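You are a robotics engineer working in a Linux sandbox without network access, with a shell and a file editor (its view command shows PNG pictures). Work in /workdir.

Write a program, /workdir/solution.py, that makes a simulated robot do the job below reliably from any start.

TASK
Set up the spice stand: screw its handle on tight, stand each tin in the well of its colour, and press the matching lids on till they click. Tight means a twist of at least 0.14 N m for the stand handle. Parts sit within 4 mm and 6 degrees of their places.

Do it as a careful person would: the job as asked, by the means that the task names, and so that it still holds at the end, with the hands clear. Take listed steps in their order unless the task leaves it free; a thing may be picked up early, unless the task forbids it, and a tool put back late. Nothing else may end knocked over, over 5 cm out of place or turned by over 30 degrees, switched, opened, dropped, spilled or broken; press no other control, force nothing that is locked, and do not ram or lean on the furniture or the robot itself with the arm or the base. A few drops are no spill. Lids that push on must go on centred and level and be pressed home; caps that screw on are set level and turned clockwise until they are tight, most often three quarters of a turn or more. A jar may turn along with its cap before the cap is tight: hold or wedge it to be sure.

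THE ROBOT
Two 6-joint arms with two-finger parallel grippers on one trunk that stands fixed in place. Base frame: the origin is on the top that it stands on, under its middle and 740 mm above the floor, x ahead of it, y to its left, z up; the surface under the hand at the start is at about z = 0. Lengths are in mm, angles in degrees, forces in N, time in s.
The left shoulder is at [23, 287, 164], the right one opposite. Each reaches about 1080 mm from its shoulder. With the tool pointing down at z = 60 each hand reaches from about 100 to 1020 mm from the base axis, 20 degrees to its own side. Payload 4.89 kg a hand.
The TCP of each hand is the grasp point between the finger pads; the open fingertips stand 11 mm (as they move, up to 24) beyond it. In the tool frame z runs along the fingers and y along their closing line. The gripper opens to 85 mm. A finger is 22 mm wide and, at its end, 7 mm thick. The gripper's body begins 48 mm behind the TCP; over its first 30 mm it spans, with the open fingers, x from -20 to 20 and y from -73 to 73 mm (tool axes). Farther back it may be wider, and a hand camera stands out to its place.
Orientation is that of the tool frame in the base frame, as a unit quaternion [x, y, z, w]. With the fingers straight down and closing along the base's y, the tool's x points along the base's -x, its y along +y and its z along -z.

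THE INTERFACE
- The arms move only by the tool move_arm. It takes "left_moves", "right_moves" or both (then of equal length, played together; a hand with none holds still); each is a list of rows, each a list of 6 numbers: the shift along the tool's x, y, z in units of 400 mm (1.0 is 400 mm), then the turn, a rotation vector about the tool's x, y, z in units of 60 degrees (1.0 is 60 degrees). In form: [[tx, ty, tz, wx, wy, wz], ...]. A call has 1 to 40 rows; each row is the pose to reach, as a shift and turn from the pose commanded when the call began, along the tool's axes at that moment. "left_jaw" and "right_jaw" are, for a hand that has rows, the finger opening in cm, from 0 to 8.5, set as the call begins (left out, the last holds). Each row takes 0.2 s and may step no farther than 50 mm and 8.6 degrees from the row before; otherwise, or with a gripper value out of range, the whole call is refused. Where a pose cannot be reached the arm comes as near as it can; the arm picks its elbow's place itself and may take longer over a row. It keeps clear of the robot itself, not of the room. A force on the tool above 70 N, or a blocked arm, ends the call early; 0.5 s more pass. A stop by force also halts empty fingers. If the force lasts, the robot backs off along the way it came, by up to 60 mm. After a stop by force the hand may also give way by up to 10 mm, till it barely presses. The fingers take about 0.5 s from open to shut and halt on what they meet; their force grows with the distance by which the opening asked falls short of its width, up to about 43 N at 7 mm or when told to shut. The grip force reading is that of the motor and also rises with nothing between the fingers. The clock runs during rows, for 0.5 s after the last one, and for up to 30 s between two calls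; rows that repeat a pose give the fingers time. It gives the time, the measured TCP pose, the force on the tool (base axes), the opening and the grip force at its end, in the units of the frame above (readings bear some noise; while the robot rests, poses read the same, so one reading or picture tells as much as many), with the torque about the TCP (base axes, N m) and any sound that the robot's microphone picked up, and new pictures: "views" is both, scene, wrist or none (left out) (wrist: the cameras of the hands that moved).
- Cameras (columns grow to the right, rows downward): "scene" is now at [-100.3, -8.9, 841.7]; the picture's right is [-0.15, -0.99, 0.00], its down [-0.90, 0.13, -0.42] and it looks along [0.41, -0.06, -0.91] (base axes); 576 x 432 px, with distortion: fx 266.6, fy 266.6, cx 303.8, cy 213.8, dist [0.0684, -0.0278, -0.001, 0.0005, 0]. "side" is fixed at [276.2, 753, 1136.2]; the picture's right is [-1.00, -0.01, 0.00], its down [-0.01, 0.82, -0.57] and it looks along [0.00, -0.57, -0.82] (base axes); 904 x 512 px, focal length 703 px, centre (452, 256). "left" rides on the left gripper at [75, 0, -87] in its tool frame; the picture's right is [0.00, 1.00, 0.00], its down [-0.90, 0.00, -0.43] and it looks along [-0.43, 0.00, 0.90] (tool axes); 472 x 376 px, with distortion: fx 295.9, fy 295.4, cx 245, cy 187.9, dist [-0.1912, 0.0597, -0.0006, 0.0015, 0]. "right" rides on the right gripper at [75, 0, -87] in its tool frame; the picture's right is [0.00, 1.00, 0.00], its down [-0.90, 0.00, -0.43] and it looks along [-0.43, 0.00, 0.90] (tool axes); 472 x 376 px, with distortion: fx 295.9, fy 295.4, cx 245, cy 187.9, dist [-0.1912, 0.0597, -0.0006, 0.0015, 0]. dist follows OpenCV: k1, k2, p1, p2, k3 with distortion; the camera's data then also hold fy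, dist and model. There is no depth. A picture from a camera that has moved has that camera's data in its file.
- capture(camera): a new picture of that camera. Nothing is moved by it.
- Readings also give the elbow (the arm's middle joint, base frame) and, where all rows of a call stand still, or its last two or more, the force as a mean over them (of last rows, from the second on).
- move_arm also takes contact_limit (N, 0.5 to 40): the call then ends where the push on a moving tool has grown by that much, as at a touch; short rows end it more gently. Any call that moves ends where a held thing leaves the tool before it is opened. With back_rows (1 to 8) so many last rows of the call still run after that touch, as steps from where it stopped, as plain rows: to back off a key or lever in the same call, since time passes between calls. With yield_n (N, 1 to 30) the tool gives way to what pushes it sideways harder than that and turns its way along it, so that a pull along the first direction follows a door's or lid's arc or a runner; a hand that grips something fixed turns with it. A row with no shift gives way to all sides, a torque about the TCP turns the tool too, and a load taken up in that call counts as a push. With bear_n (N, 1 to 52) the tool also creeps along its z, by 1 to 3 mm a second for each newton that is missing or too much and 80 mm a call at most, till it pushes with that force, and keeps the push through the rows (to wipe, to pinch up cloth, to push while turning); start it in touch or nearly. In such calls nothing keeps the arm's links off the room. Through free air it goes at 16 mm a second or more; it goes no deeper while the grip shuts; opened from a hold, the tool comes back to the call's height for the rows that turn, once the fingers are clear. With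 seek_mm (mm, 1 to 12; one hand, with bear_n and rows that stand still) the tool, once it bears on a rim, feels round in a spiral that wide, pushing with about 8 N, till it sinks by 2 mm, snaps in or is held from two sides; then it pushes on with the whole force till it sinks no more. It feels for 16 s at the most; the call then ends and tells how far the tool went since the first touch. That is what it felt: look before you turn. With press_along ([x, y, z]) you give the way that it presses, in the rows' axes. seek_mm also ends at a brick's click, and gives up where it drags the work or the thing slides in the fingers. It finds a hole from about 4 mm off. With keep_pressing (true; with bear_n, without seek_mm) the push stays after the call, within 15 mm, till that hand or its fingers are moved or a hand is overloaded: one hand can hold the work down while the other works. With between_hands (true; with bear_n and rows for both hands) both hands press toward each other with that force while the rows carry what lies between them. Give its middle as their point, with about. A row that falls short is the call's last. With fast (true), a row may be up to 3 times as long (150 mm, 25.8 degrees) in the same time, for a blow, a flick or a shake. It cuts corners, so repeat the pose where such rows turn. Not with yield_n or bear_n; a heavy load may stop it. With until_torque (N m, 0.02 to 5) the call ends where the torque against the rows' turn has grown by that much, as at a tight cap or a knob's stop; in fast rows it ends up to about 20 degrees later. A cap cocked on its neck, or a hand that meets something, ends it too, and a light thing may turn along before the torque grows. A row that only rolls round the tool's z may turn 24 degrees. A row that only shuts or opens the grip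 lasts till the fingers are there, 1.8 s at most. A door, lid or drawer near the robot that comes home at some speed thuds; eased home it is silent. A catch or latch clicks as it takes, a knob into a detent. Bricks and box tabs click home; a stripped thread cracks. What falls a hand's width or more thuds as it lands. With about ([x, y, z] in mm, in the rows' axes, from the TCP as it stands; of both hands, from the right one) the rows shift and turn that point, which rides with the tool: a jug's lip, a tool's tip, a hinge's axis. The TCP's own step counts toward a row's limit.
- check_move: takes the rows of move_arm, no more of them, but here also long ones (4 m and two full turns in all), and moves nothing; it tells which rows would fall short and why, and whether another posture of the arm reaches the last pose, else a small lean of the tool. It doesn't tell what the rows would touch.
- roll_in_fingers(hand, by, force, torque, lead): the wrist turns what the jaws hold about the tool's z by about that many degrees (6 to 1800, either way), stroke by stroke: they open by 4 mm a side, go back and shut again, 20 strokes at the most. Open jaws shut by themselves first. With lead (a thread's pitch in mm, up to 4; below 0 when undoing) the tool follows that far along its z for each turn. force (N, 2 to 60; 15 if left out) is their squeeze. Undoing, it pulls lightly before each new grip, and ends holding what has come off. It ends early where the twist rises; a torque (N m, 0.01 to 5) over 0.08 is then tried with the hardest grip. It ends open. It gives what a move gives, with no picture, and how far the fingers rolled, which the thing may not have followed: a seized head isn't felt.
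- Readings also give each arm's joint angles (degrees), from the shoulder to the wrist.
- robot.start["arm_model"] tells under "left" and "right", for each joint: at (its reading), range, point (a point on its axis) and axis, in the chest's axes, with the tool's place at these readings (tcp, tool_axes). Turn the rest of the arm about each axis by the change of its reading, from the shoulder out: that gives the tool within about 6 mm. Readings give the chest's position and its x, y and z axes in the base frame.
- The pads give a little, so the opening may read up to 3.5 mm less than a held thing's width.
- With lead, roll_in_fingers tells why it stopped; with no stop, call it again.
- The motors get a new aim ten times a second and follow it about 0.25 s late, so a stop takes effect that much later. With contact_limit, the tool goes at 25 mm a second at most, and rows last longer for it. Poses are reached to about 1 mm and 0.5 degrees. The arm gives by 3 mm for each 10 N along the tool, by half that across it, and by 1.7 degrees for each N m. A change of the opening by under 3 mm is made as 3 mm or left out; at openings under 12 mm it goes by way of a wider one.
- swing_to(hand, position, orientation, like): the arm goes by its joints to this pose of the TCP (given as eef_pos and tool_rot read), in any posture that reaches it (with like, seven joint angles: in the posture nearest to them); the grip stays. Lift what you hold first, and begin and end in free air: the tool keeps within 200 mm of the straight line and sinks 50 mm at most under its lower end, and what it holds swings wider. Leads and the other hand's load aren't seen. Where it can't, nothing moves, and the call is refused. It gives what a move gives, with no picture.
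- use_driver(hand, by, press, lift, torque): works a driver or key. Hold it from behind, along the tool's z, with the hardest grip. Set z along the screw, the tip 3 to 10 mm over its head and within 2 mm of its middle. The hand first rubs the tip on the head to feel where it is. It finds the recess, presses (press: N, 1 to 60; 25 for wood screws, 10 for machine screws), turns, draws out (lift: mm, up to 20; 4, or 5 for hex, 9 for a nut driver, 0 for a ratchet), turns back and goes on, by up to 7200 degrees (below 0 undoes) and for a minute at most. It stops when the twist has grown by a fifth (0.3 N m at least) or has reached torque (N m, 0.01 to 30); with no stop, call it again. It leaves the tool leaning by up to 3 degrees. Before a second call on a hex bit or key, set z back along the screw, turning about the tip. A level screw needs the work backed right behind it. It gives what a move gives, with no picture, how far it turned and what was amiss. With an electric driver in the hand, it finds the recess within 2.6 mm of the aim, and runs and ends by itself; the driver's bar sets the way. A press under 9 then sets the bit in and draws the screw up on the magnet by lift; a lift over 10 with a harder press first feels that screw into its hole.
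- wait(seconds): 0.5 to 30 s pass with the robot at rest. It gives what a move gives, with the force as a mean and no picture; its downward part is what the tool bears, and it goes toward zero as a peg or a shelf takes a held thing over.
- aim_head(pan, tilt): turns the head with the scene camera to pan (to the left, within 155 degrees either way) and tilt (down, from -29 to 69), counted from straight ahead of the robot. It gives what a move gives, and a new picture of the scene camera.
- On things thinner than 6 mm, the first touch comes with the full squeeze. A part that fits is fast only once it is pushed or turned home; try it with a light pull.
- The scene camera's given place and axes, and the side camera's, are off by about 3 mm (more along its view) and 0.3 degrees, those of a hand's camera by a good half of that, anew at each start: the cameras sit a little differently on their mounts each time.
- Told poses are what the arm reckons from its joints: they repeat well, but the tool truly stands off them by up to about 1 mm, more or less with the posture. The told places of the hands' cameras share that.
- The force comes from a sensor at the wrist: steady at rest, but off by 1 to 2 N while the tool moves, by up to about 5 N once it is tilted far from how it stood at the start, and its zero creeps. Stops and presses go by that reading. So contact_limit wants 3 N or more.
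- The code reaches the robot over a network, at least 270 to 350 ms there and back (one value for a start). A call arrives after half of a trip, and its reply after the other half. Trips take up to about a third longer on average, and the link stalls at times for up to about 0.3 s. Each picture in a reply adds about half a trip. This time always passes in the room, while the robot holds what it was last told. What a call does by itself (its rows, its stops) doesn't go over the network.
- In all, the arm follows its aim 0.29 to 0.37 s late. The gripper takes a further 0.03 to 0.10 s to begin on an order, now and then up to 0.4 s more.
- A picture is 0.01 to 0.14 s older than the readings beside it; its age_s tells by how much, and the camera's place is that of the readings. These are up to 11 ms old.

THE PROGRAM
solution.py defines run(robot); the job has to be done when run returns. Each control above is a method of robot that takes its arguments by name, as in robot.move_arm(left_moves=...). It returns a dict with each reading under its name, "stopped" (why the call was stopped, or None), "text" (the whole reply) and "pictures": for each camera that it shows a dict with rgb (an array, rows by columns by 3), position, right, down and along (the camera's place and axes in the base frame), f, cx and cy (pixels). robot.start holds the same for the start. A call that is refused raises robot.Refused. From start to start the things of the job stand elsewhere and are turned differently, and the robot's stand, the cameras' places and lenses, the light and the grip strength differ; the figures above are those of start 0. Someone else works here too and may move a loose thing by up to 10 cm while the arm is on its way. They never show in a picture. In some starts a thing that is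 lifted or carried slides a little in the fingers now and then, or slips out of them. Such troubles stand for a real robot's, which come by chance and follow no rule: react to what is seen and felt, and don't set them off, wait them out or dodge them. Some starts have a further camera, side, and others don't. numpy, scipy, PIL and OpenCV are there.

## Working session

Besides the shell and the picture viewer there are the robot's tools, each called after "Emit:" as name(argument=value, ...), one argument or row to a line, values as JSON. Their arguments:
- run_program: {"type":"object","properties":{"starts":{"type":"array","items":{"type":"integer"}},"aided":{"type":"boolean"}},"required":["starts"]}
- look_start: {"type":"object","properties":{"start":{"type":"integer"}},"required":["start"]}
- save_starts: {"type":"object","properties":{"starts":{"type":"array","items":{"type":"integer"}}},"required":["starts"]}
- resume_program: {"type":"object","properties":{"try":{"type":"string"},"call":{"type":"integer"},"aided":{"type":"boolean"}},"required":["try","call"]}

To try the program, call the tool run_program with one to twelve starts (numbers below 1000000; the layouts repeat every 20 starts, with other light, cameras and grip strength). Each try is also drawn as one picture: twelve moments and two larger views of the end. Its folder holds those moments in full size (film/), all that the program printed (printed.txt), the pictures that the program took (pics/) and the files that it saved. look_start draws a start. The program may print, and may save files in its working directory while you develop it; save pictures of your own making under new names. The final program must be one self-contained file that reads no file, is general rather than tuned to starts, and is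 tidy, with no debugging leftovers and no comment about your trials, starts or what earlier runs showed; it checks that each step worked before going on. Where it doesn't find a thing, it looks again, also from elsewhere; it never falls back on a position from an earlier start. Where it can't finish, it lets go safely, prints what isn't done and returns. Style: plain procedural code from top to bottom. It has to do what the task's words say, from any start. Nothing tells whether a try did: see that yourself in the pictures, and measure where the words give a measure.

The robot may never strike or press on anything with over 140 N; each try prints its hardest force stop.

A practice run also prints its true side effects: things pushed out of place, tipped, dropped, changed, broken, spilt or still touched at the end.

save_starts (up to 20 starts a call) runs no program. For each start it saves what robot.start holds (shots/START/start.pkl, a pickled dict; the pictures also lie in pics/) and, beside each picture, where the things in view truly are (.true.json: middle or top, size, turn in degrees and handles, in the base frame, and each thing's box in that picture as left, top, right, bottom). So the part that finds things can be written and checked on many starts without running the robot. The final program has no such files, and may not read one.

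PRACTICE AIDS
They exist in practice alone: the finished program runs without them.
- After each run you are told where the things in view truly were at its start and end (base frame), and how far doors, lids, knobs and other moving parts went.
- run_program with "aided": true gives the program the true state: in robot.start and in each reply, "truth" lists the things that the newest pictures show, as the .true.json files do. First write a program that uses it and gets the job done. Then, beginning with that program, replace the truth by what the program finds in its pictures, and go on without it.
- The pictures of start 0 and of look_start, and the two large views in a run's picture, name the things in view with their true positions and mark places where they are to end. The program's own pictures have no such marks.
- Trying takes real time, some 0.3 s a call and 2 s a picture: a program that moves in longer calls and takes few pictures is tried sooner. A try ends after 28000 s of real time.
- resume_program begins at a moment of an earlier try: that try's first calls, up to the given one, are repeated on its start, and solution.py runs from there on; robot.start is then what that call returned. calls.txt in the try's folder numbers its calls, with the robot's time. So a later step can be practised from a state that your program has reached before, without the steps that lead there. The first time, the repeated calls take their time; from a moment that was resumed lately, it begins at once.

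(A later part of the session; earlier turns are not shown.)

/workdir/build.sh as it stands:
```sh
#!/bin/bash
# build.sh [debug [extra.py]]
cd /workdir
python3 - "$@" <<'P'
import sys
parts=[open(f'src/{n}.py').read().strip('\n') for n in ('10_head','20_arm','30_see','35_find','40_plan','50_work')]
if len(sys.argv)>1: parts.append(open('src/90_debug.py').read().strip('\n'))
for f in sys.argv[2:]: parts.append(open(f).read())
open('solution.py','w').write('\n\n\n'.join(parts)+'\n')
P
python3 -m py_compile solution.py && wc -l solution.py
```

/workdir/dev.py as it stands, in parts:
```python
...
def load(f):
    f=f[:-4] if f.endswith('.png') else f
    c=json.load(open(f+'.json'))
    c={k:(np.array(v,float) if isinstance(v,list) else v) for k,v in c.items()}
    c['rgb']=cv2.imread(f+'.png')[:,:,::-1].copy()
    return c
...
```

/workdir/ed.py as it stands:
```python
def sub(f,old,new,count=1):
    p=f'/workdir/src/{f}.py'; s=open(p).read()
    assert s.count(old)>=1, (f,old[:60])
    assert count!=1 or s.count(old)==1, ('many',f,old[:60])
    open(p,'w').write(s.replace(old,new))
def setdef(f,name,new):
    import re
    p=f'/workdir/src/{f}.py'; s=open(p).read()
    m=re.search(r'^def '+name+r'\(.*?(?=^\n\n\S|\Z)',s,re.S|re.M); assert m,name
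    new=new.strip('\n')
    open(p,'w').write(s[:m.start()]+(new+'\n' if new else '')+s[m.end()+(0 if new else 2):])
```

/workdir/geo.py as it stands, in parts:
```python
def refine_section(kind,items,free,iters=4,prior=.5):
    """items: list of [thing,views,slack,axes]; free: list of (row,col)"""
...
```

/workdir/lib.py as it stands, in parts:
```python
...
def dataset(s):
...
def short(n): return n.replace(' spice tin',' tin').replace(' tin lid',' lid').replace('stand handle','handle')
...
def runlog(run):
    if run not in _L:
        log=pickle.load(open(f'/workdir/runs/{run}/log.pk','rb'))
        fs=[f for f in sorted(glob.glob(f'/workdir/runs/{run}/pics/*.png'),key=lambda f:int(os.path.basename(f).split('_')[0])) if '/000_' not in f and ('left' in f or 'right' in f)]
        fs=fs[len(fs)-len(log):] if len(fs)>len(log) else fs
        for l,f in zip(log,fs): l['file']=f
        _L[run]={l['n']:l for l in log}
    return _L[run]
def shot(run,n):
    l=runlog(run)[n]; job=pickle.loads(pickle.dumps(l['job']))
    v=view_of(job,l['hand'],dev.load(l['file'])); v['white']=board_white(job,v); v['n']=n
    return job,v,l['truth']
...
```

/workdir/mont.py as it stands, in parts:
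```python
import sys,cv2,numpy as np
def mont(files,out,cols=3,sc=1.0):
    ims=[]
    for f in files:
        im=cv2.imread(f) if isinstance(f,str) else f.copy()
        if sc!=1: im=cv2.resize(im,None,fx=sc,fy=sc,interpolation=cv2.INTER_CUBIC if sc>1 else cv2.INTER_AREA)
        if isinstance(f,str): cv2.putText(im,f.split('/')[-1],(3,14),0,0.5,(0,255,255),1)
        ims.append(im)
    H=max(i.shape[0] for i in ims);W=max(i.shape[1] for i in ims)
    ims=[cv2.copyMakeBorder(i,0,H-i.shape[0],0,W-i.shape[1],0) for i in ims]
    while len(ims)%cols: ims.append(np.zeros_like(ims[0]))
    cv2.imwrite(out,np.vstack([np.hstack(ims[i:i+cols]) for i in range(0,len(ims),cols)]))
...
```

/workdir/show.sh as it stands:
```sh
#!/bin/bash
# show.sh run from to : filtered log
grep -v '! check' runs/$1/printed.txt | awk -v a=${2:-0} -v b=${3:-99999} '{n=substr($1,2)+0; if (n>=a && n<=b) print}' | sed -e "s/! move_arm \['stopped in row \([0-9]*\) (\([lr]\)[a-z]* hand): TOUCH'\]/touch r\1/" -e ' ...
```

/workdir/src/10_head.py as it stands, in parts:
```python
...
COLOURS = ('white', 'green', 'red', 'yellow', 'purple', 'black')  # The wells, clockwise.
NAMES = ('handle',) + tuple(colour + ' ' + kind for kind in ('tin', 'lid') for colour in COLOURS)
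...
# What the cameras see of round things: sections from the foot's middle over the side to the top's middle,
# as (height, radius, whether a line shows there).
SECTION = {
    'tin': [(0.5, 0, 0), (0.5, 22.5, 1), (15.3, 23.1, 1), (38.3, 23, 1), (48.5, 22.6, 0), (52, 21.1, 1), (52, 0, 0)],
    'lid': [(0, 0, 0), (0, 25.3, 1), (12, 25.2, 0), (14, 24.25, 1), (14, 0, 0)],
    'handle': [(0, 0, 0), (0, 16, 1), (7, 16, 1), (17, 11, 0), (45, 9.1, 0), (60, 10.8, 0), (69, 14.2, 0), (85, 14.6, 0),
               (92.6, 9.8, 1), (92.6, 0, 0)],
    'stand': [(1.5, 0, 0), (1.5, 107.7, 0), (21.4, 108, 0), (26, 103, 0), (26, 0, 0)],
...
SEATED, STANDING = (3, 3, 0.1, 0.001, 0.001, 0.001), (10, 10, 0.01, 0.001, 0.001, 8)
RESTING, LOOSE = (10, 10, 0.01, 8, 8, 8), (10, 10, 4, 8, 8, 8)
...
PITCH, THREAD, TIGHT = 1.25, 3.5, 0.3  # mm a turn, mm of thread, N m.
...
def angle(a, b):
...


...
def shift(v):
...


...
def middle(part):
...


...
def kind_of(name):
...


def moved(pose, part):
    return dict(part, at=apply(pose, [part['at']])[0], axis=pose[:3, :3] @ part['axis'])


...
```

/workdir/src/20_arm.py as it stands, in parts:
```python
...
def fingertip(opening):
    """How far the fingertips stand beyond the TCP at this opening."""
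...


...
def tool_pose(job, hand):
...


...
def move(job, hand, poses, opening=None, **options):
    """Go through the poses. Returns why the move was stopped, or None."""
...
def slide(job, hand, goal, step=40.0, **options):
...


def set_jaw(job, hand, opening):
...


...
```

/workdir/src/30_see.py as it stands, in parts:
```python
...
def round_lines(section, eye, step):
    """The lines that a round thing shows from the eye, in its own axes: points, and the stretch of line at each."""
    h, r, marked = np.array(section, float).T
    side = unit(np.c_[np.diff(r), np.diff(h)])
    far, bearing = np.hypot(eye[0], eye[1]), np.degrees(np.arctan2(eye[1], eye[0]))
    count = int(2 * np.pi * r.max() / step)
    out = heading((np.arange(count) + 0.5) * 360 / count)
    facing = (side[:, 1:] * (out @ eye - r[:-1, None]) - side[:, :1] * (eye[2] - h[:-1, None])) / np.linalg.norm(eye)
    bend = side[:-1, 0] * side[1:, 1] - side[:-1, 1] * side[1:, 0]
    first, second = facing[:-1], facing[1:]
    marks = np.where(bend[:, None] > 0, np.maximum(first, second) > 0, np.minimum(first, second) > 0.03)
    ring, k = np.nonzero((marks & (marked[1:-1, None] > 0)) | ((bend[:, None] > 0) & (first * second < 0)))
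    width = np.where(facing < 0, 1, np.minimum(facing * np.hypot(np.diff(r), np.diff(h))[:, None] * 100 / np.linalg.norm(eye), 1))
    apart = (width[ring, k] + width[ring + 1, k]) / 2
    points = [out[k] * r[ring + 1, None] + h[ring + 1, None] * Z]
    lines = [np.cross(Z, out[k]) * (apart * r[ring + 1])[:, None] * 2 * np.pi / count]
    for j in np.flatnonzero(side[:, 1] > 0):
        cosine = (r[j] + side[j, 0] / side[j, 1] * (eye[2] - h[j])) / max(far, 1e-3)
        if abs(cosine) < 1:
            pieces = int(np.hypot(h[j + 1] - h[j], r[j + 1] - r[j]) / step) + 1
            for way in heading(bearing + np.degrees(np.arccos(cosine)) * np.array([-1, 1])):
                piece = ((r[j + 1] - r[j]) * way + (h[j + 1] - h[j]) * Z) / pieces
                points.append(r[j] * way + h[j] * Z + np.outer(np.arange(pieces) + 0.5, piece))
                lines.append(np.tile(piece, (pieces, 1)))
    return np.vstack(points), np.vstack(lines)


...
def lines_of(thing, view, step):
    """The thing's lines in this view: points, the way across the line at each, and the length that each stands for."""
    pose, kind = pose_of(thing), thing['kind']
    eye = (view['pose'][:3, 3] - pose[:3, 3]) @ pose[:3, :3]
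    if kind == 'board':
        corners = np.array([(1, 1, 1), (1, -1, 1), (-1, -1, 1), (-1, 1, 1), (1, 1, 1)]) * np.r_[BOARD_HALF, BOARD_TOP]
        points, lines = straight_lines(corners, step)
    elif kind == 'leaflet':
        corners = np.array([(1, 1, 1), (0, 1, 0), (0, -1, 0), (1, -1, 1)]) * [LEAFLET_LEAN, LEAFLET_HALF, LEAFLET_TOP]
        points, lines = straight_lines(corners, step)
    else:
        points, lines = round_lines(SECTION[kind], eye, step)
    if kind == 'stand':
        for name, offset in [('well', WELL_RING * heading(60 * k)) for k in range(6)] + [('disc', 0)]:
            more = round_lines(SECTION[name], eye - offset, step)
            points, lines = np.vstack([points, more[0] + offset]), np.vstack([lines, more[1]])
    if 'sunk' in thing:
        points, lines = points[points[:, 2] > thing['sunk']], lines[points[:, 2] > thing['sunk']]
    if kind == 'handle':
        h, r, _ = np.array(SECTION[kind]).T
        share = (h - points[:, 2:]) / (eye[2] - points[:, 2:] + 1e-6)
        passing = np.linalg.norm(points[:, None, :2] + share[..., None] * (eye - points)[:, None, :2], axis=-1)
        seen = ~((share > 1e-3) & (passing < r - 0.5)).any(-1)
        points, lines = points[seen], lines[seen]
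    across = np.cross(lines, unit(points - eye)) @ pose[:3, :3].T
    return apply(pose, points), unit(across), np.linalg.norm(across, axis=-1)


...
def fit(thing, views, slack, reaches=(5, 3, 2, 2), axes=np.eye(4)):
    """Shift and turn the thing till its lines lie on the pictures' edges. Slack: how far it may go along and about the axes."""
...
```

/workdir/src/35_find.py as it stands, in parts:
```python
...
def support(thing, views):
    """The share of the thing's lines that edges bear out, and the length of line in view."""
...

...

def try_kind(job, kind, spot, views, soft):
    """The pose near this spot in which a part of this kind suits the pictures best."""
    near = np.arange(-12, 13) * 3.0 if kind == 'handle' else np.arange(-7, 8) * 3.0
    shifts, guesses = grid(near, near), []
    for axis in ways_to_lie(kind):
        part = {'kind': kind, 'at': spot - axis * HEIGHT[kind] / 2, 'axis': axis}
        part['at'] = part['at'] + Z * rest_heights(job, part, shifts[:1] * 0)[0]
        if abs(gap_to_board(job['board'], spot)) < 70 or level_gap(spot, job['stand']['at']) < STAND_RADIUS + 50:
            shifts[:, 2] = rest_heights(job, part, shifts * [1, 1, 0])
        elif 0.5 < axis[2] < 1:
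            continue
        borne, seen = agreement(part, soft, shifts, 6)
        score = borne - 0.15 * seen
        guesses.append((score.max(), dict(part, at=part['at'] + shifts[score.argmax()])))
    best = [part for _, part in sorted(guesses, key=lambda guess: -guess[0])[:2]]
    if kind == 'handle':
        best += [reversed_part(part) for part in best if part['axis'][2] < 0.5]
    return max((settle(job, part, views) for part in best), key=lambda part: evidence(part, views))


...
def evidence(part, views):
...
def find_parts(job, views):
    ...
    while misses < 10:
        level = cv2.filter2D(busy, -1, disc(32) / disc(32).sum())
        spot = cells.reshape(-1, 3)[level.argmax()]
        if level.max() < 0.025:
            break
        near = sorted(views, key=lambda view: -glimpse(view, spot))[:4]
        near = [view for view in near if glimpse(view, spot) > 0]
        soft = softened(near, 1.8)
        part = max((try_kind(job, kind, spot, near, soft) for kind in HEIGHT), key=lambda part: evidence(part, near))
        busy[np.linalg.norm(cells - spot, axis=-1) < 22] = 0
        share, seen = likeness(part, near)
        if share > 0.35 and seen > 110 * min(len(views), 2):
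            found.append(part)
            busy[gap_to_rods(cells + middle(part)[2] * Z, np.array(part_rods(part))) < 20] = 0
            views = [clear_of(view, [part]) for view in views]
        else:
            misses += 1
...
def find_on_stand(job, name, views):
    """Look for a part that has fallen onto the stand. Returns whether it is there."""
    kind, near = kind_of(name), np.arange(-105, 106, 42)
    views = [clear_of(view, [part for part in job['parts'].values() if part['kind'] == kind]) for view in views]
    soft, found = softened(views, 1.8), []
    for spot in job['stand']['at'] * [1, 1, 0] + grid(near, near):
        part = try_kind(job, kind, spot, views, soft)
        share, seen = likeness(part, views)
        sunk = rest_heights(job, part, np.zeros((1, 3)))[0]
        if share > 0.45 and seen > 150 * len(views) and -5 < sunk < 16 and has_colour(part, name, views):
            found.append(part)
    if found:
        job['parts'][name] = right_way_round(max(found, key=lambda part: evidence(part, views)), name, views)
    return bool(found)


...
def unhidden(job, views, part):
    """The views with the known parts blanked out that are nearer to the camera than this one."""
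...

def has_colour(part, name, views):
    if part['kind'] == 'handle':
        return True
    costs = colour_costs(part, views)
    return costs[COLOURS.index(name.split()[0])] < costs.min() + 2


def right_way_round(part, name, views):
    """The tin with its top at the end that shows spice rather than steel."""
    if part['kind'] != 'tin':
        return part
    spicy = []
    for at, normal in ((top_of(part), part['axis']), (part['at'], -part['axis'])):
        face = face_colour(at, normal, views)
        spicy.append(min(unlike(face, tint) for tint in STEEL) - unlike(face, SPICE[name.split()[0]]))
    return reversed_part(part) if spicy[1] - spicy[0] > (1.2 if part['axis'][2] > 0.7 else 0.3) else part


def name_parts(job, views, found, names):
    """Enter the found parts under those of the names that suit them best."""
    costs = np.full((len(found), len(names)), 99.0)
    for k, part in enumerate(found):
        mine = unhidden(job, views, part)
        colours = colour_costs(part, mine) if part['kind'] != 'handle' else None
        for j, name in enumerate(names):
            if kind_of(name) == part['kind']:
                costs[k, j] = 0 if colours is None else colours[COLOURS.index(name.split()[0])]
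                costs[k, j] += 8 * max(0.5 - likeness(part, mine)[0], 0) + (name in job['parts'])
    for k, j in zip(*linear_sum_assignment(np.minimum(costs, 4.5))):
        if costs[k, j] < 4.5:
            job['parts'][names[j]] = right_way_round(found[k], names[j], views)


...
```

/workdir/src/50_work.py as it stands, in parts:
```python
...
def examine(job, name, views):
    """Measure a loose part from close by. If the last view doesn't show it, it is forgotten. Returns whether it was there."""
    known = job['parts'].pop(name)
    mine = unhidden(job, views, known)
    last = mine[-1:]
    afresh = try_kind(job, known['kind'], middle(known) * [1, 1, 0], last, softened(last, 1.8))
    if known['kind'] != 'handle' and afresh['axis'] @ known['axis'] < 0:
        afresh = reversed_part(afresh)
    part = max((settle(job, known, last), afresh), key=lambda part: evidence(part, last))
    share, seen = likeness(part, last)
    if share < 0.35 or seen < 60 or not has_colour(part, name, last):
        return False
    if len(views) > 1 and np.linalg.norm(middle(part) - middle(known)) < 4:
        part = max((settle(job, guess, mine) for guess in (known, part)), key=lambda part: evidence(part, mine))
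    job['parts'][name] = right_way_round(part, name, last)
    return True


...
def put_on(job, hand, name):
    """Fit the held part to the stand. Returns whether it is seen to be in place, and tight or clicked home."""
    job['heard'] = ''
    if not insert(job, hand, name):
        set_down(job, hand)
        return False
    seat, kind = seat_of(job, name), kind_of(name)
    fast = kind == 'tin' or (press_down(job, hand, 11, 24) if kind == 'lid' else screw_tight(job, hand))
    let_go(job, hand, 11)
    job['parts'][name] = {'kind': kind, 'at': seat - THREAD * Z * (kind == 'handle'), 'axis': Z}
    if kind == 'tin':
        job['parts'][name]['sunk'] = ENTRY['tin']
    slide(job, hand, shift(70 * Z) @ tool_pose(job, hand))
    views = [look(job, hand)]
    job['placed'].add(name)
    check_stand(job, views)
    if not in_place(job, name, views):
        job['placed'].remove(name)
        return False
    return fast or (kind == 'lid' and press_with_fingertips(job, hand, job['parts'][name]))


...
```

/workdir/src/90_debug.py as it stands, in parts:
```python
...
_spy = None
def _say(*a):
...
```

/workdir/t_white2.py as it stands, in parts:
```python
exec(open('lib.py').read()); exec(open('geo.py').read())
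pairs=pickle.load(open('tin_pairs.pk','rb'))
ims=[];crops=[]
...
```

```bash
cd /workdir && python3 - <<'E'
exec(open('lib.py').read())
for run in ('013_start0','015_start2','015_start3','015_start4'):
    L=runlog(run); T=L[max(L)]['truth']
    print(run,[(k[:5],T[k]['centre'][2],T[k]['foot_top_z'],T[k]['tilt']) for k in T if 'lid' in k], T['handle']['foot_top_z'])
E
```

```text
013_start0 [('yello', 70.0, [63.0, 77.0], 0), ('red l', 17.0, [10.0, 24.0], 0), ('green', 70.0, [63.0, 77.0], 0), ('white', 17.0, [10.0, 24.0], 0), ('black', 70.0, [63.0, 77.0], 0), ('purpl', 71.0, [64.0, 79.0], 0)] [36.0, 129.0]
015_start2 [('yello', 70.0, [63.0, 77.0], 0), ('red l', 70.0, [63.0, 77.0], 0), ('green', 71.0, [64.0, 79.0], 0), ('white', 70.0, [63.0, 77.0], 0), ('black', 17.0, [10.0, 24.0], 0), ('purpl', 17.0, [10.0, 24.0], 0)] [36.0, 129.0]
015_start3 [('yello', 70.0, [63.0, 77.0], 0), ('red l', 70.0, [63.0, 77.0], 0), ('green', 70.0, [63.0, 77.0], 0), ('white', 70.0, [63.0, 77.0], 0), ('black', 70.0, [63.0, 77.0], 0), ('purpl', 70.0, [63.0, 77.0], 0)] [36.0, 129.0]
015_start4 [('yello', 70.0, [63.0, 77.0], 0), ('red l', 70.0, [63.0, 77.0], 0), ('green', 70.0, [63.0, 77.0], 0), ('white', 70.0, [63.0, 77.0], 0), ('black', 70.0, [63.0, 77.0], 0), ('purpl', 70.0, [63.0, 77.0], 0)] [36.0, 129.0]
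```

```bash
cd /workdir && grep -n 'purple lid' runs/013_start0/printed.txt | cut -c1-150 | head -20; grep -n -B12 'put_on purple lid' runs/013_start0/printed.txt | grep -v '! check' | cut -c1-220; grep -v '! check' runs/014_start0/printed.txt | cut -c1-200 | head -50
```

```text
464:[822 1079s]  examine purple lid True ('[309.6, -295.6, 17.0] tilt 0', 0.81) true [309.0, -296.0, 17.0] 0
465:[824 1081s]  examine purple lid True ('[309.7, -295.5, 17.0] tilt 0', 0.81) true [309.0, -296.0, 17.0] 0
467:[829 1089s] pick purple lid 0 right 50.4
474:[846 1111s] == put_on purple lid FAILED
475:[849 1114s]  examine purple lid True ('[350.5, -349.6, 17.0] tilt 0', 0.79) true [349.0, -350.0, 17.0] 0
476:[851 1116s]  examine purple lid True ('[350.5, -349.8, 17.0] tilt 0', 0.77) true [349.0, -350.0, 17.0] 0
478:[856 1124s] pick purple lid 0 right 50.4
494:[897 1168s] == put_on purple lid FAILED
495:[900 1170s]  examine purple lid True ('[349.9, -349.2, 17.0] tilt 0', 0.8) true [348.0, -350.0, 17.0] 0
496:[902 1172s]  examine purple lid True ('[349.9, -349.5, 17.0] tilt 0', 0.8) true [348.0, -350.0, 17.0] 0
498:[907 1180s] pick purple lid 0 right 50.9
505:[924 1206s]  in place purple lid False [226.9, -66.4, 70.0] tilt 0 0.68 true [225.0, -67.0, 71.0] 0
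506:[924 1206s] == put_on purple lid FAILED
527:Not done: white tin, white lid, red lid, purple lid
462-[819 1075s]  in place yellow lid True [283.5, -106.1, 70.0] tilt 0 0.74 true [283.0, -107.0, 70.0] 0
463-[819 1075s] == put_on yellow lid True
464-[822 1079s]  examine purple lid True ('[309.6, -295.6, 17.0] tilt 0', 0.81) true [309.0, -296.0, 17.0] 0
465-[824 1081s]  examine purple lid True ('[309.7, -295.5, 17.0] tilt 0', 0.81) true [309.0, -296.0, 17.0] 0
466-[829 1089s]  in hand [ 0.3 -0.1 -0.4] swivel 0.2 0.71 [310.0, -295.9, 47.3] tilt 0
467-[829 1089s] pick purple lid 0 right 50.4
468-[834 1095s]  in hand [ 1.8 -1.2 -1.6] swivel 3.1 0.72 [229.3, -66.8, 137.0] tilt 3
469-[834 1095s]  seat False [226.3 -67.1  63. ] stand [290.3 -36.2  10. ] -275.0 0.77
470-[838 1098s]  in hand [ 0.4  0.6 -0.2] swivel 0.6 0.79 [272.1, -24.2, 216.7] tilt 28
471-[841 1102s]   in hand [-1.3 -0.   0.3] swivel 0.4 0.75 [348.9, -348.5, 40.7] tilt 1
472-[844 1108s]      ! move_arm ['stopped in row 6 (right hand): TOUCH'] [349.4, -349.7, 34.8] F [-0.9, -0.4, 0.4] Mz 0.0 w 50.4
473-[846 1111s]  set down [ 349. -352.   95.]
474:[846 1111s] == put_on purple lid FAILED
--
482-[869 1138s]  in hand [-0.  -0.4 -0.4] swivel 0.4 0.73 [226.8, -66.9, 135.9] tilt 0
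483-[869 1138s]  seat False [226.4 -66.7  63. ] stand [290.4 -35.9  10. ] -275.1 0.79
484-[873 1141s]  in hand [0.  0.4 0.1] swivel 0.2 0.76 [272.4, -46.2, 215.5] tilt 25
485-[877 1145s]  in hand [ 0.2 -0.6 -0.1] swivel 0.2 0.7 [225.9, -66.3, 135.9] tilt 0
486-[877 1145s]  seat False [226.4 -66.8  63. ] stand [290.4 -35.9  10. ] -275.0 0.75
487-[881 1148s]  in hand [0.  0.5 0.3] swivel 0.4 0.76 [272.4, -46.0, 215.7] tilt 25
488-[885 1151s]  in hand [-0.5 -0.  -0.3] swivel 0.4 0.72 [226.6, -66.4, 136.3] tilt 0
489-[885 1151s]  seat False [226.4 -66.7  63. ] stand [290.4 -35.8  10. ] -275.0 0.84
490-[889 1155s]  in hand [0.3 0.2 0.2] swivel 0.4 0.76 [271.6, -45.8, 215.1] tilt 25
491-[892 1159s]   in hand [-0.7 -1.3 -0.1] swivel 0.1 0.68 [350.2, -348.1, 42.1] tilt 0
492-[895 1165s]      ! move_arm ['stopped in row 8 (right hand): TOUCH'] [347.7, -350.2, 33.8] F [0.4, -0.6, 0.1] Mz -0.01 w 50.4
493-[897 1168s]  set down [ 347. -350.   94.]
494:[897 1168s] == put_on purple lid FAILED
495-[900 1170s]  examine purple lid True ('[349.9, -349.2, 17.0] tilt 0', 0.8) true [348.0, -350.0, 17.0] 0
496-[902 1172s]  examine purple lid True ('[349.9, -349.5, 17.0] tilt 0', 0.8) true [348.0, -350.0, 17.0] 0
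497-[907 1180s]  in hand [-0.  -1.2 -0.3] swivel 0.2 0.68 [350.6, -348.4, 47.6] tilt 0
498-[907 1180s] pick purple lid 0 right 50.9
499-[912 1185s]  in hand [ 1.2  0.7 -0.2] swivel 0.4 0.69 [228.3, -67.5, 136.4] tilt 0
500-[912 1185s]  seat True [226.1 -66.2  63. ] stand [290.8 -35.6  10. ] -275.2 0.88
501-[914 1187s]  in hand [-0.1  0.   4.1] swivel 22.6 0.72 [225.9, -65.8, 87.4] tilt 23
502-[914 1187s]  seat True [226.4 -66.1  63. ] stand [290.8 -35.5  10. ] -275.4 0.87
503-[919 1197s]     ! move_arm ['stopped in row 5 (right hand): TOUCH'] [217.6, -69.4, 92.1] F [-0.6, -0.3, 0.1] Mz 0.0 w 50.9
504-[919 1197s]  short 3.9 off [1.2 0.2] F [-0.6, -0.3, 0.1]
505-[924 1206s]  in place purple lid False [226.9, -66.4, 70.0] tilt 0 0.68 true [225.0, -67.0, 71.0] 0
506:[924 1206s] == put_on purple lid FAILED
[26 29s] find stand [289. -34.  10.] -271 0.68
[46 62s] NAMING 13 13 missing []
[46 62s] survey True {'left': [-1.4, 0.2, 2.8, -0.3, -0.0, -0.0], 'right': [-0.0, 0.6, 0.2, -0.2, -0.1, -0.2]} stand [290.  -36.7  10. ] -271 missing []
[49 80s] examine green tin True ('[377.0, 214.9, 36.0] tilt 0', 0.71) true [376.0, 215.0, 36.0] 0
[51 82s] examine green tin True ('[377.0, 214.9, 36.0] tilt 0', 0.74) true [376.0, 215.0, 36.0] 0
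[56 91s] pick green tin 0 left 46.1
[60 95s] seat True [352.9  -1.2  22. ] stand [290.2 -36.7  10. ] -270.5 0.83
[62 97s] seat True [352.9  -1.3  22. ] stand [290.2 -36.8  10. ] -270.5 0.81
[66 106s]    ! move_arm ['stopped in row 9 (left hand): TOUCH'] [352.9, -1.4, 71.5] F [0.5, 1.0, 0.5] Mz -0.01 w 46.1
[66 106s] short 0.3 off [0.4 0.3] F [0.5, 1.0, 0.5]
[69 110s] in place green tin True [352.6, -1.2, 48.0] tilt 0 0.8 true [353.0, -1.0, 48.0] 0
[69 110s] == put_on green tin True
[74 117s] examine green lid True ('[338.0, -204.3, 17.0] tilt 0', 0.76) true [337.0, -205.0, 17.0] 0
[76 120s] examine green lid True ('[338.0, -204.1, 17.0] tilt 0', 0.77) true [337.0, -205.0, 17.0] 0
[81 128s] pick green lid 0 right 50.4
[85 132s] seat True [353.2   0.4  63. ] stand [291.  -35.1  10. ] -270.5 0.87
[85 132s] RESUME HERE
[87 134s] seat True [353.    0.6  63. ] stand [290.7 -35.1  10. ] -270.5 0.85
[88 136s] TRIAL A (1.2, 0)
[89 140s] short 3.0 off [0.4 0.3] F [0.3, -0.2, 0.3]
[92 142s] seat True [3.529e+02 3.000e-01 6.300e+01] stand [290.8 -35.3  10. ] -270.5 0.86
[95 147s] TRIAL A (-1.2, 0)
[96 152s] short 3.2 off [-1.  -0.1] F [-0.6, -0.3, 0.4]
[99 154s] seat True [353.    0.4  63. ] stand [290.9 -35.2  10. ] -270.5 0.85
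[102 159s] TRIAL A (2, 0)
[103 163s]    ! move_arm ['stopped in row 15 (right hand): TOUCH'] [352.5, 0.2, 94.0] F [-0.3, -0.2, -0.1] Mz -0.01 w 50.4
[103 163s] CAUGHT 8.4 off [0.8 0.4] F [-0.3, -0.2, -0.1]
[106 166s] seat True [353.    0.5  63. ] stand [290.9 -35.   10. ] -270.5 0.87
[109 170s] TRIAL A (-2, 0)
[110 172s]    ! move_arm ['stopped in row 7 (right hand): TOUCH'] [355.2, 2.6, 97.6] F [-0.9, -0.1, 0.5] Mz 0.0 w 50.4
[110 172s] CAUGHT 12.1 off [-2.2  0. ] F [-0.9, -0.1, 0.5]
[113 175s] seat True [353.    0.4  63. ] stand [290.8 -35.2  10. ] -270.5 0.86
[116 180s] TRIAL A (0, 1.2)
[117 183s]    ! move_arm ['stopped in row 10 (right hand): TOUCH'] [353.1, 1.8, 95.2] F [-0.5, -0.7, 1.0] Mz -0.02 w 50.4
[117 183s] CAUGHT 9.8 off [0.1 0.9] F [-0.5, -0.7, 1.0]
[120 186s] seat True [353.1   0.6  63. ] stand [290.9 -35.   10. ] -270.5 0.86
[123 190s] TRIAL A (0, -1.2)
[124 193s]    ! move_arm ['stopped in row 9 (right hand): TOUCH'] [354.8, 0.7, 95.4] F [-1.0, -0.2, 0.4] Mz 0.0 w 50.4
[124 193s] CAUGHT 10.1 off [-0.2 -0.7] F [-1.0, -0.2, 0.4]
[127 196s] seat True [353.3   0.4  63. ] stand [291.  -35.3  10. ] -270.6 0.84
[130 200s] TRIAL A (0, 2)
[131 203s]    ! move_arm ['stopped in row 8 (right hand): TOUCH'] [352.3, 2.9, 95.9] F [0.2, -0.4, -0.3] Mz 0.02 w 50.4
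[131 203s] CAUGHT 10.7 off [0.6 2.2] F [0.2, -0.4, -0.3]
[134 206s] seat True [353.1   0.6  63. ] stand [290.9 -35.1  10. ] -270.5 0.86
[137 210s] TRIAL A (0, -2)
[138 213s]    ! move_arm ['stopped in row 9 (right hand): TOUCH'] [355.1, -0.2, 95.7] F [-1.1, 0.3, -0.2] Mz 0.01 w 50.4
[138 213s] CAUGHT 10.5 off [ 0.4 -1.4] F [-1.1, 0.3, -0.2]
[141 216s] seat True [353.3   0.5  63. ] stand [291.  -35.2  10. ] -270.5 0.86
[144 221s] TRIAL A (3, 0)
[145 223s]    ! move_arm ['stopped in row 10 (right hand): TOUCH'] [352.5, -0.5, 96.1] F [-0.5, -0.5, 1.1] Mz 0.0 w 49.9
```

```bash
cd /workdir && cat src/exp2.py | head -12; cat > src/exp3.py <<'E'
def _experiment(robot):
    job = {'robot': robot, 'now': robot.start, 'heard': ''}
    hand = 'right'
    def tell(tag):
        r = job['now']; robot.capture(camera=hand); t = _spy.truth.get('green lid'); u = _spy.truth.get('green tin')
        _say(tag, r.get('stopped'), r.get('heard'), r[hand + '_eef_pos'], 'F', r[hand + '_wrist_force'], 'M', r[hand + '_moment'], 'w', r[hand + '_gripper_width'], t and (t['centre'], t['foot_top_z'], t['tilt']), u and (u['centre'], u['foot_top_z']))
    tell('start')
    start = tool_pose(job, hand)
    slide(job, hand, shift(-11 * Z) @ start, 1, contact_limit=24); tell('pressed')
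    set_jaw(job, hand, 61.8); tell('opened')
    slide(job, hand, shift(30 * Z) @ start); tell('up')
    set_jaw(job, hand, 0)
    above = start.copy(); above[2, 3] = 77 + fingertip(0) + 4
    slide(job, hand, above); tell('above')
    slide(job, hand, shift(-24 * Z) @ above, 1, contact_limit=38); tell('tips')
    slide(job, hand, shift(20 * Z) @ above); tell('up')
    set_jaw(job, hand, 62)
    slide(job, hand, start, 5); set_jaw(job, hand, 0); tell('gripped')
    slide(job, hand, shift(8 * Z) @ start, 2); tell('pulled')
E
./build.sh debug src/exp3.py
```

```text
def _newjob(robot):
    return {'robot': robot, 'now': robot.start, 'heard': '', 'parts': {}, 'last': {}, 'placed': set(), 'clutter': [],
           'held': None, 'width': 0.0, 'load': dict.fromkeys(SIDE), 'stand': None,
           'board': {'kind': 'board', 'at': np.array([310.0, 0, 0]), 'axis': Z, 'yaw': 0.0},
           'leaflet': {'at': np.array([470.0, 0, 0]), 'yaw': 0.0, 'half': 400},
           'mount': {hand: np.eye(4) for hand in SIDE}, 'white': {hand: np.full(3, 190.0) for hand in SIDE}}
def _experiment(robot):
    job = _newjob(robot); survey(job)
    put_on(job, fetch(job, 'green tin'), 'green tin')
    name = 'green lid'; hand = fetch(job, name); above = bring_over(job, hand, name); _state(job, 'x')
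    _say('RESUME HERE')
    for method in ('A', 'B'):
1722 solution.py
```

Emit:
resume_program(
  try="015_start2",
  call=389,
  aided=true,
)

```text
start 2: the program ran to its end; ended at 679 s after 20 calls; force stops 0; side effects: tins cardamom lid is still touched; picture: runs/016_start2/film.png
truly, at the start (base frame, mm): spice stand middle [353.0, -21.0, 30.0], turned -89.0 degrees; yellow spice tin middle [359.0, 319.0, 36.0], turned 40.0 degrees; red spice tin middle [260.0, 158.0, 36.0], turned -107.0 degrees; green spice tin middle [455.0, 320.0, 36.0], turned -126.0 degrees; white spice tin middle [166.0, 273.0, 26.0], turned -45.0 degrees; black spice tin middle [480.0, 170.0, 36.0], turned 108.0 degrees; purple spice tin middle [350.0, 144.0, 36.0], turned -138.0 degrees; yellow tin lid middle [268.0, -269.0, 17.0], turned 91.0 degrees; red tin lid middle [518.0, -319.0, 15.0], turned 59.0 degrees; green tin lid middle [357.0, -185.0, 17.0], turned 91.0 degrees; white tin lid middle [446.0, -196.0, 17.0], turned 70.0 degrees; black tin lid middle [267.0, -187.0, 17.0], turned 91.0 degrees; purple tin lid middle [302.0, -371.0, 17.0], turned -101.0 degrees; stand handle middle [409.0, -320.0, 25.0], turned -116.0 degrees; spice stand leaflet middle [631.0, 5.0, 133.0], turned -89.0 degrees
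truly, at the end (base frame, mm): spice stand middle [353.0, -21.0, 30.0], turned -89.0 degrees; yellow spice tin middle [353.0, -93.0, 48.0], turned -83.0 degrees; red spice tin middle [416.0, -57.0, 48.0], turned -154.0 degrees; green spice tin middle [415.0, 16.0, 55.0], turned -140.0 degrees; white spice tin middle [352.0, 52.0, 48.0], turned -23.0 degrees; black spice tin middle [275.0, 175.0, 36.0], turned 46.0 degrees; purple spice tin middle [290.0, -58.0, 48.0], turned 157.0 degrees; yellow tin lid middle [269.0, -269.0, 17.0], turned 91.0 degrees; red tin lid middle [519.0, -319.0, 15.0], turned 59.0 degrees; green tin lid middle [415.0, 16.0, 79.0], turned 44.0 degrees; white tin lid middle [352.0, 52.0, 70.0], turned 162.0 degrees; black tin lid middle [267.0, -187.0, 17.0], turned 91.0 degrees; purple tin lid middle [302.0, -371.0, 17.0], turned -101.0 degrees; stand handle middle [353.0, -21.0, 83.0], turned 176.0 degrees; white prep board middle [353.0, -20.0, 5.0], turned -89.0 degrees; spice stand leaflet middle [631.0, 5.0, 133.0], turned -89.0 degrees
[1 0s] start None None [414.7, 15.9, 87.5] F [0.5, 0.3, 2.9] M [-0.12, -0.03, 0.01] w 50.8 ([414.0, 15.0, 72.0], [64.0, 79.0], 1) ([414.0, 15.0, 48.0], [22.0, 74.0])
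[3 654s] pressed None None [415.1, 15.9, 83.4] F [-0.5, 1.4, 19.1] M [-0.1, 0.01, -0.01] w 50.8 ([414.0, 15.0, 71.0], [64.0, 78.0], 0) ([414.0, 15.0, 48.0], [22.0, 74.0])
[4 656s]    ! move_arm ['heard: snap'] [414.7, 15.8, 83.5] F [-0.3, 0.6, 0.4] Mz -0.01 w 61.5
[5 656s] opened None snap [414.7, 15.8, 83.5] F [-0.3, 0.6, 0.4] M [-0.07, -0.05, -0.01] w 61.5 ([414.0, 15.0, 71.0], [64.0, 79.0], 0) ([414.0, 15.0, 48.0], [22.0, 74.0])
[7 658s] up None None [414.6, 15.9, 109.6] F [-0.3, 0.1, 0.7] M [-0.03, -0.07, -0.02] w 61.5 ([414.0, 15.0, 71.0], [64.0, 79.0], 0) ([414.0, 15.0, 48.0], [22.0, 74.0])
[10 662s] above None None [414.5, 15.6, 105.8] F [-0.3, 0.7, 0.4] M [-0.12, -0.05, -0.01] w 0.0 ([414.0, 15.0, 71.0], [64.0, 79.0], 0) ([414.0, 15.0, 48.0], [22.0, 74.0])
[12 668s] tips stopped in row 22 (right hand): the force on the tool changed by as much as was asked; the commanded pose now lies on the row's line, as far along as the tool got None [415.8, 16.7, 102.2] F [-1.4, 0.4, 4.7] M [-0.08, -0.16, 0.01] w 0.0 ([415.0, 16.0, 71.0], [64.0, 79.0], 0) ([415.0, 16.0, 48.0], [22.0, 74.0])
[14 669s] up None None [414.2, 15.3, 124.6] F [-0.2, 0.3, 0.2] M [-0.05, -0.05, -0.01] w 0.0 ([415.0, 16.0, 71.0], [64.0, 79.0], 0) ([415.0, 16.0, 48.0], [22.0, 74.0])
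[18 676s] gripped None None [414.7, 15.5, 87.7] F [-0.4, 0.9, 1.0] M [-0.16, -0.08, 0.01] w 50.8 ([415.0, 15.0, 72.0], [64.0, 79.0], 1) ([415.0, 15.0, 48.0], [22.0, 74.0])
[20 679s] pulled None None [414.1, 16.1, 95.2] F [-0.6, 0.2, 0.0] M [-0.02, -0.11, -0.02] w 50.8 ([415.0, 16.0, 79.0], [71.0, 86.0], 1) ([415.0, 16.0, 55.0], [29.0, 82.0])
[20 679s] cpu 0 real 71 {'capture': (9, 16), 'move_arm': (11, 56)}
```

```bash
cd /workdir && cat > src/exp3.py <<'E'
def _experiment(robot):
    job = {'robot': robot, 'now': robot.start, 'heard': ''}
    hand = 'right'
    def tell(tag):
        r = job['now']; robot.capture(camera=hand); t = _spy.truth.get('green lid'); u = _spy.truth.get('green tin')
        _say(tag, (r.get('stopped') or '')[:30], r.get('heard'), r[hand + '_eef_pos'], 'F', r[hand + '_wrist_force'], 'w', r[hand + '_gripper_width'], t and (t['centre'], t['foot_top_z'], t['tilt']))
    start = tool_pose(job, hand)
    set_jaw(job, hand, 61.8); tell('opened')
    slide(job, hand, shift(30 * Z) @ start)
    set_jaw(job, hand, 0)
    above = start.copy(); above[2, 3] = 77 + fingertip(0) + 4
    slide(job, hand, above); tell('above')
    for f in (10, 14, 17, 20, 23, 26, 30, 35):
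        move(job, hand, [tool_pose(job, hand)] * 6, bear_n=f); tell(f'bear {f}')
    slide(job, hand, shift(20 * Z) @ above); tell('up')
E
./build.sh debug src/exp3.py
```

```text
1718 solution.py
```

Emit:
resume_program(
  try="015_start2",
  call=389,
  aided=true,
)

```text
start 2: the program ran to its end; ended at 681 s after 24 calls; force stops 0; side effects: none; picture: runs/017_start2/film.png
truly, at the start (base frame, mm): spice stand middle [353.0, -21.0, 30.0], turned -89.0 degrees; yellow spice tin middle [359.0, 319.0, 36.0], turned 40.0 degrees; red spice tin middle [260.0, 158.0, 36.0], turned -107.0 degrees; green spice tin middle [455.0, 320.0, 36.0], turned -126.0 degrees; white spice tin middle [166.0, 273.0, 26.0], turned -45.0 degrees; black spice tin middle [480.0, 170.0, 36.0], turned 108.0 degrees; purple spice tin middle [350.0, 144.0, 36.0], turned -138.0 degrees; yellow tin lid middle [268.0, -269.0, 17.0], turned 91.0 degrees; red tin lid middle [518.0, -319.0, 15.0], turned 59.0 degrees; green tin lid middle [357.0, -185.0, 17.0], turned 91.0 degrees; white tin lid middle [446.0, -196.0, 17.0], turned 70.0 degrees; black tin lid middle [267.0, -187.0, 17.0], turned 91.0 degrees; purple tin lid middle [302.0, -371.0, 17.0], turned -101.0 degrees; stand handle middle [409.0, -320.0, 25.0], turned -116.0 degrees; spice stand leaflet middle [631.0, 5.0, 133.0], turned -89.0 degrees
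truly, at the end (base frame, mm): spice stand middle [353.0, -21.0, 30.0], turned -89.0 degrees; yellow spice tin middle [353.0, -93.0, 48.0], turned -83.0 degrees; red spice tin middle [416.0, -57.0, 48.0], turned -154.0 degrees; green spice tin middle [416.0, 17.0, 48.0], turned -140.0 degrees; white spice tin middle [353.0, 52.0, 48.0], turned -23.0 degrees; black spice tin middle [275.0, 175.0, 36.0], turned 46.0 degrees; purple spice tin middle [290.0, -58.0, 48.0], turned 157.0 degrees; yellow tin lid middle [269.0, -269.0, 17.0], turned 91.0 degrees; red tin lid middle [519.0, -319.0, 15.0], turned 59.0 degrees; green tin lid middle [416.0, 17.0, 70.0], turned 45.0 degrees; white tin lid middle [353.0, 52.0, 70.0], turned 162.0 degrees; black tin lid middle [267.0, -187.0, 17.0], turned 91.0 degrees; purple tin lid middle [302.0, -371.0, 17.0], turned -101.0 degrees; stand handle middle [353.0, -21.0, 83.0], turned 176.0 degrees; white prep board middle [353.0, -20.0, 5.0], turned -89.0 degrees; spice stand leaflet middle [631.0, 5.0, 133.0], turned -89.0 degrees
[2 651s] opened  None [414.6, 15.6, 86.4] F [-0.5, 0.9, 0.6] w 61.5 ([414.0, 15.0, 71.0], [64.0, 79.0], 0)
[6 656s] above  None [414.7, 15.7, 106.1] F [-0.1, 1.0, 1.1] w 0.0 ([414.0, 15.0, 71.0], [64.0, 79.0], 0)
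[8 659s] bear 10  None [415.5, 16.4, 101.8] F [-0.6, -0.7, 10.0] w 0.0 ([414.0, 16.0, 71.0], [64.0, 78.0], 0)
[10 662s] bear 14  None [415.6, 16.6, 101.6] F [-0.9, -1.2, 14.3] w 0.0 ([415.0, 16.0, 71.0], [64.0, 78.0], 0)
[12 664s] bear 17  None [415.8, 16.9, 101.5] F [-1.3, -1.3, 16.8] w 0.0 ([415.0, 16.0, 71.0], [64.0, 78.0], 0)
[13 667s]    ! move_arm ['heard: snap'] [415.7, 16.7, 100.5] F [-2.9, -2.7, 19.5] Mz 0.02 w 0.0
[14 667s] bear 20  snap [415.7, 16.7, 100.5] F [-2.9, -2.7, 19.5] w 0.0 ([415.0, 16.0, 70.0], [63.0, 77.0], 0)
[16 670s] bear 23  None [416.1, 17.0, 100.4] F [-3.7, -2.8, 24.4] w 0.0 ([415.0, 16.0, 70.0], [63.0, 77.0], 0)
[18 673s] bear 26  None [416.1, 16.8, 100.3] F [-1.9, 0.0, 26.2] w 0.0 ([415.0, 16.0, 70.0], [63.0, 77.0], 0)
[20 676s] bear 30  None [416.3, 16.9, 100.1] F [-3.0, -0.8, 30.8] w 0.0 ([416.0, 16.0, 70.0], [63.0, 77.0], 0)
[22 678s] bear 35  None [416.5, 17.0, 100.1] F [-3.8, -1.5, 33.4] w 0.0 ([416.0, 17.0, 70.0], [63.0, 77.0], 0)
[24 680s] up  None [413.2, 14.9, 111.5] F [-0.1, 0.7, 0.8] w 0.0 ([416.0, 17.0, 70.0], [63.0, 77.0], 0)
[24 680s] cpu 0 real 83 {'move_arm': (13, 65), 'capture': (11, 17)}
```

```bash
cd /workdir
./show.sh 015_start1 195 240 | cut -c1-150
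```

```text
[196 424s] CAUGHT 12.1 off [0.4 0.3] F [0.4,-0.1,-0.5]
[197 432s] felt round
[197 432s] short 3.3 off [0.3 0.2] F [-1.8,2.4,3.4]
[200 436s] in place white tin False [361.3,105.7,48.0] tilt 0 0.46 true [362.0,105.0,48.0] 0
[200 436s] == put_on white tin FAILED
[205 441s] examine green tin True [535.6,341.2,30.9] tilt 15,0.76 true [535.0,341.0,31.0] 15
[207 443s] examine green tin True [535.7,341.1,31.1] tilt 15,0.76 true [535.0,341.0,31.0] 15
[212 452s] pick green tin 0 left 45.2
[221 467s] short 0.7 off [-0.7 -0.1] F [0.6,0.2,0.5]
[221 467s] short 0.7 off [-0.7 -0.1] F [0.6,0.2,0.5]
[224 470s] in place green tin True [424.4,68.5,48.0] tilt 0 0.77 true [424.0,69.0,48.0] 0
[224 470s] == put_on green tin True
[231 481s] examine red tin True [160.4,188.4,23.0] tilt 90,0.55 true [162.0,188.0,23.0] 90
[231 481s] CRASH Traceback most recent call last:
[231 481s] cpu 26 real 700 {move_arm: 123,355,check_move: 46,50,capture: 57,84,roll_in_fingers: 5,173}
```

```bash
cd /workdir && python3 - <<'E'
exec(open('lib.py').read())
L=runlog('015_start1'); last=None
for n in sorted(L):
    t=L[n]['truth'].get('red tin'); p=L[n]['job']['parts'].get('red tin')
    s=(t and (t['centre'],t['tilt']), p and (middle(p).round().tolist(),round(float(angle(p['axis'],Z)))))
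    if s!=last: print(n,s); last=s
for s in range(20):
    job,V,T=dataset(s) if s<0 else (None,None,None)
    d=f'/workdir/runs/009_start{s}' if s<10 else f'/workdir/runs/010_start{s+20}'
    T={}
    for l in json.load(open(d+'/log.json')):
        for t in l['truth']: T[t['name']]=t
    print(s,[(short(k),t['tilt']) for k,t in T.items() if t['tilt']>1 and short(k) in NAMES])
E
cat runs/015_start1/printed.txt | tail -12 | cut -c1-160
```

```text
7 (([162.0, 188.0, 23.0], 90), None)
51 (([162.0, 188.0, 23.0], 90), ([161.0, 188.0, 23.0], 90))
    hand = fetch(job, name)
  File "solution.py", line 1427, in fetch
    hand = pick(job, name, slant)
  File "solution.py", line 1663, in g
    try: out = f(*a, **k)
               ~^^^^^^^^^
  File "solution.py", line 1328, in pick
    near = poses[choices[0][2]]
                 ~~~~~~~^^^
IndexError: list index out of range

[231 481s] cpu 26 real 700 {'move_arm': (123, 355), 'check_move': (46, 50), 'capture': (57, 84), 'roll_in_fingers': (5, 173)}Traceback (most recent call last):
  File "<stdin>", line 13, in <module>
KeyError: 'tilt'
```

```bash
cd /workdir && cat > e1.py <<'E'
exec(open('ed.py').read())
# salt
sub('10_head',"# as (height, radius, whether a line shows there).","# as (height, radius, whether a line shows there: 1 all round, 2 on the near side alone).")
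sub('10_head',"    'lid': [(0, 0, 0), (0, 25.3","    'white tin': [(0.5, 0, 0), (0.5, 22.5, 1), (15.3, 23.1, 1), (38.3, 23, 1), (51.5, 22.5, 0), (52, 21.1, 2), (52, 0, 0)],\n    'lid': [(0, 0, 0), (0, 25.3")
sub('30_see',"    ring, k = np.nonzero((marks & (marked[1:-1, None] > 0)) | ((bend[:, None] > 0) & (first * second < 0)))",
"    marks &= (marked[1:-1, None] == 1) | ((marked[1:-1, None] == 2) & (out @ eye > r[1:-1, None]))\n    ring, k = np.nonzero(marks | ((bend[:, None] > 0) & (first * second < 0)))")
sub('30_see',"round_lines(SECTION[kind], eye, step)","round_lines(SECTION.get(thing.get('name'), SECTION[kind]), eye, step)")
sub('35_find','''def try_kind(job, kind, spot, views, soft):
    """The pose near this spot in which a part of this kind suits the pictures best."""
''','''def try_part(job, name, spot, views, soft):
    """The pose near this spot in which a part of this name, or of this kind, suits the pictures best."""
    kind = kind_of(name)
''')
sub('35_find',"part = {'kind': kind, 'at': spot - axis","part = {'kind': kind, 'name': name, 'at': spot - axis")
sub('35_find',"try_kind(job, kind, spot, near, soft)","try_part(job, kind, spot, near, soft)")
sub('35_find',"try_kind(job, kind, spot, views, soft)","try_part(job, name, spot, views, soft)")
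sub('35_find',"right_way_round(found[k], names[j], views)","right_way_round(dict(found[k], name=names[j]), views)")
sub('35_find',"right_way_round(max(found, key=lambda part: evidence(part, views)), name, views)","right_way_round(max(found, key=lambda part: evidence(part, views)), views)")
sub('35_find',"def right_way_round(part, name, views):","def right_way_round(part, views):")
sub('35_find',"SPICE[name.split()[0]]","SPICE[colour_of(part['name'])]")
sub('35_find',"def has_colour(part, name, views):","def has_colour(part, views):")
sub('35_find',"costs[COLOURS.index(name.split()[0])] < costs.min() + 2","costs[COLOURS.index(colour_of(part['name']))] < costs.min() + 2")
sub('35_find',"colours[COLOURS.index(name.split()[0])]","colours[COLOURS.index(colour_of(name))]")
sub('35_find',"has_colour(part, name, views)","has_colour(part, views)")
sub('10_head',"def moved(pose, part):","def colour_of(name):\n    return name.split()[0]\n\n\ndef moved(pose, part):")
sub('50_work',"try_kind(job, known['kind'], ","try_part(job, name, ")
sub('50_work',"has_colour(part, name, last)","has_colour(part, last)")
sub('50_work',"right_way_round(part, name, last)","right_way_round(part, last)")
sub('50_work',"{'kind': kind, 'at': seat - THREAD","{'kind': kind, 'name': name, 'at': seat - THREAD")
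E
python3 e1.py && cat > t_white3.py <<'E'
exec(open('lib.py').read()); exec(open('geo.py').read())
pairs=pickle.load(open('tin_pairs.pk','rb'))
items=[]
for run,n,tp in pairs['white']:
    jb,v,T=shot(run,n); vv=unhidden(jb,[v],tp); items.append((vv,tp,run,n))
def report(name):
    out=[]
    for vv,tp,run,n in items:
        p=dict(tp,name=name); a=fit(p,vv,STANDING); b=fit(p,vv,LOOSE)
        out.append(np.r_[support(a,vv)[0],support(b,vv)[0],np.linalg.norm((a['at']-tp['at'])[:2]),(middle(b)-middle(tp))[2],angle(b['axis'],Z)])
    out=np.array(out); print(name,'support level/loose, xy err, loose dz, loose tilt\n',np.percentile(out,[0,10,50,90,100],axis=0).round(2))
report('tin'); report('white tin')
SECTION['tin']=SECTION['white tin']
its=[[dict(tp),vv,STANDING,np.eye(4)] for vv,tp,_,_ in items]
refine_section('tin',its,[(1,1),(2,0),(3,0),(4,1),(5,1)])
SECTION['white tin']=SECTION['tin']; report('white tin')
E
OMP_NUM_THREADS=1 python3 t_white3.py
```

```text
tin support level/loose, xy err, loose dz, loose tilt
 [[ 0.37  0.45  0.07 -4.45  0.06]
 [ 0.45  0.51  0.13 -2.45  0.3 ]
 [ 0.58  0.65  0.6   4.32  0.71]
 [ 0.63  0.76  1.1   6.08  1.93]
 [ 0.68  0.77  1.59  6.73  9.61]]
white tin support level/loose, xy err, loose dz, loose tilt
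 [[ 0.41  0.43  0.02 -4.01  0.12]
 [ 0.46  0.5   0.16 -0.61  0.31]
 [ 0.63  0.65  0.45  1.32  0.82]
 [ 0.7   0.75  0.96  2.5   1.53]
 [ 0.73  0.76  1.51  3.1   5.66]]
tin [(0.5, 0.0, 0.0), (0.5, 23.16, 1.0), (13.65, 23.1, 1.0), (37.92, 23.0, 1.0), (51.5, 22.46, 0.0), (52.0, 21.68, 2.0), (52.0, 0.0, 0.0)]
   rms [(1123, 0.43, 0.67), (1151, 0.57, 0.5), (1686, 0.6, 0.52), (2349, 0.54, 0.6), (1510, 0.47, 0.6)]
white tin support level/loose, xy err, loose dz, loose tilt
 [[ 0.41  0.42  0.04 -4.56  0.1 ]
 [ 0.48  0.49  0.21 -1.62  0.22]
 [ 0.64  0.67  0.56  0.24  0.6 ]
 [ 0.74  0.76  1.4   1.92  3.01]
 [ 0.75  0.76  2.28  3.74  4.58]]
```

```bash
cd /workdir && python3 - <<'E'
s=open('t_white3.py').read()
s=s[:s.index("report('tin')")]+'''
for sec in ([(0.5,0,0),(0.5,22.7,1),(15.3,23.1,1),(38,23,1),(51.5,22.45,0),(52,21.6,2),(52,0,0)],[(0.5,0,0),(0.5,22.7,1),(38,23,1),(51.5,22.45,0),(52,21.6,2),(52,0,0)],[(0.5,0,0),(0.5,22.7,1),(15.3,23.1,1),(38,23,1),(51.3,22.5,0),(52,21.4,2),(52,0,0)]):
    SECTION['white tin']=sec; report('white tin')
'''
exec(s)
E
```

```text
white tin support level/loose, xy err, loose dz, loose tilt
 [[ 0.4   0.4   0.05 -4.18  0.23]
 [ 0.46  0.5   0.17 -1.04  0.36]
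 [ 0.64  0.66  0.51  0.94  0.94]
 [ 0.71  0.76  1.14  2.41  1.71]
 [ 0.72  0.77  1.69  2.92  5.69]]
white tin support level/loose, xy err, loose dz, loose tilt
 [[ 0.46  0.46  0.08 -4.96  0.2 ]
 [ 0.49  0.52  0.24 -1.47  0.55]
 [ 0.63  0.67  0.51  0.38  1.2 ]
 [ 0.68  0.73  1.41  2.23  3.2 ]
 [ 0.72  0.81  2.12  4.06  6.22]]
white tin support level/loose, xy err, loose dz, loose tilt
 [[ 0.4   0.41  0.08 -3.83  0.15]
 [ 0.45  0.5   0.2  -0.87  0.45]
 [ 0.64  0.66  0.48  1.19  0.78]
 [ 0.7   0.75  1.    2.64  1.59]
 [ 0.71  0.77  1.61  3.33  7.54]]
```

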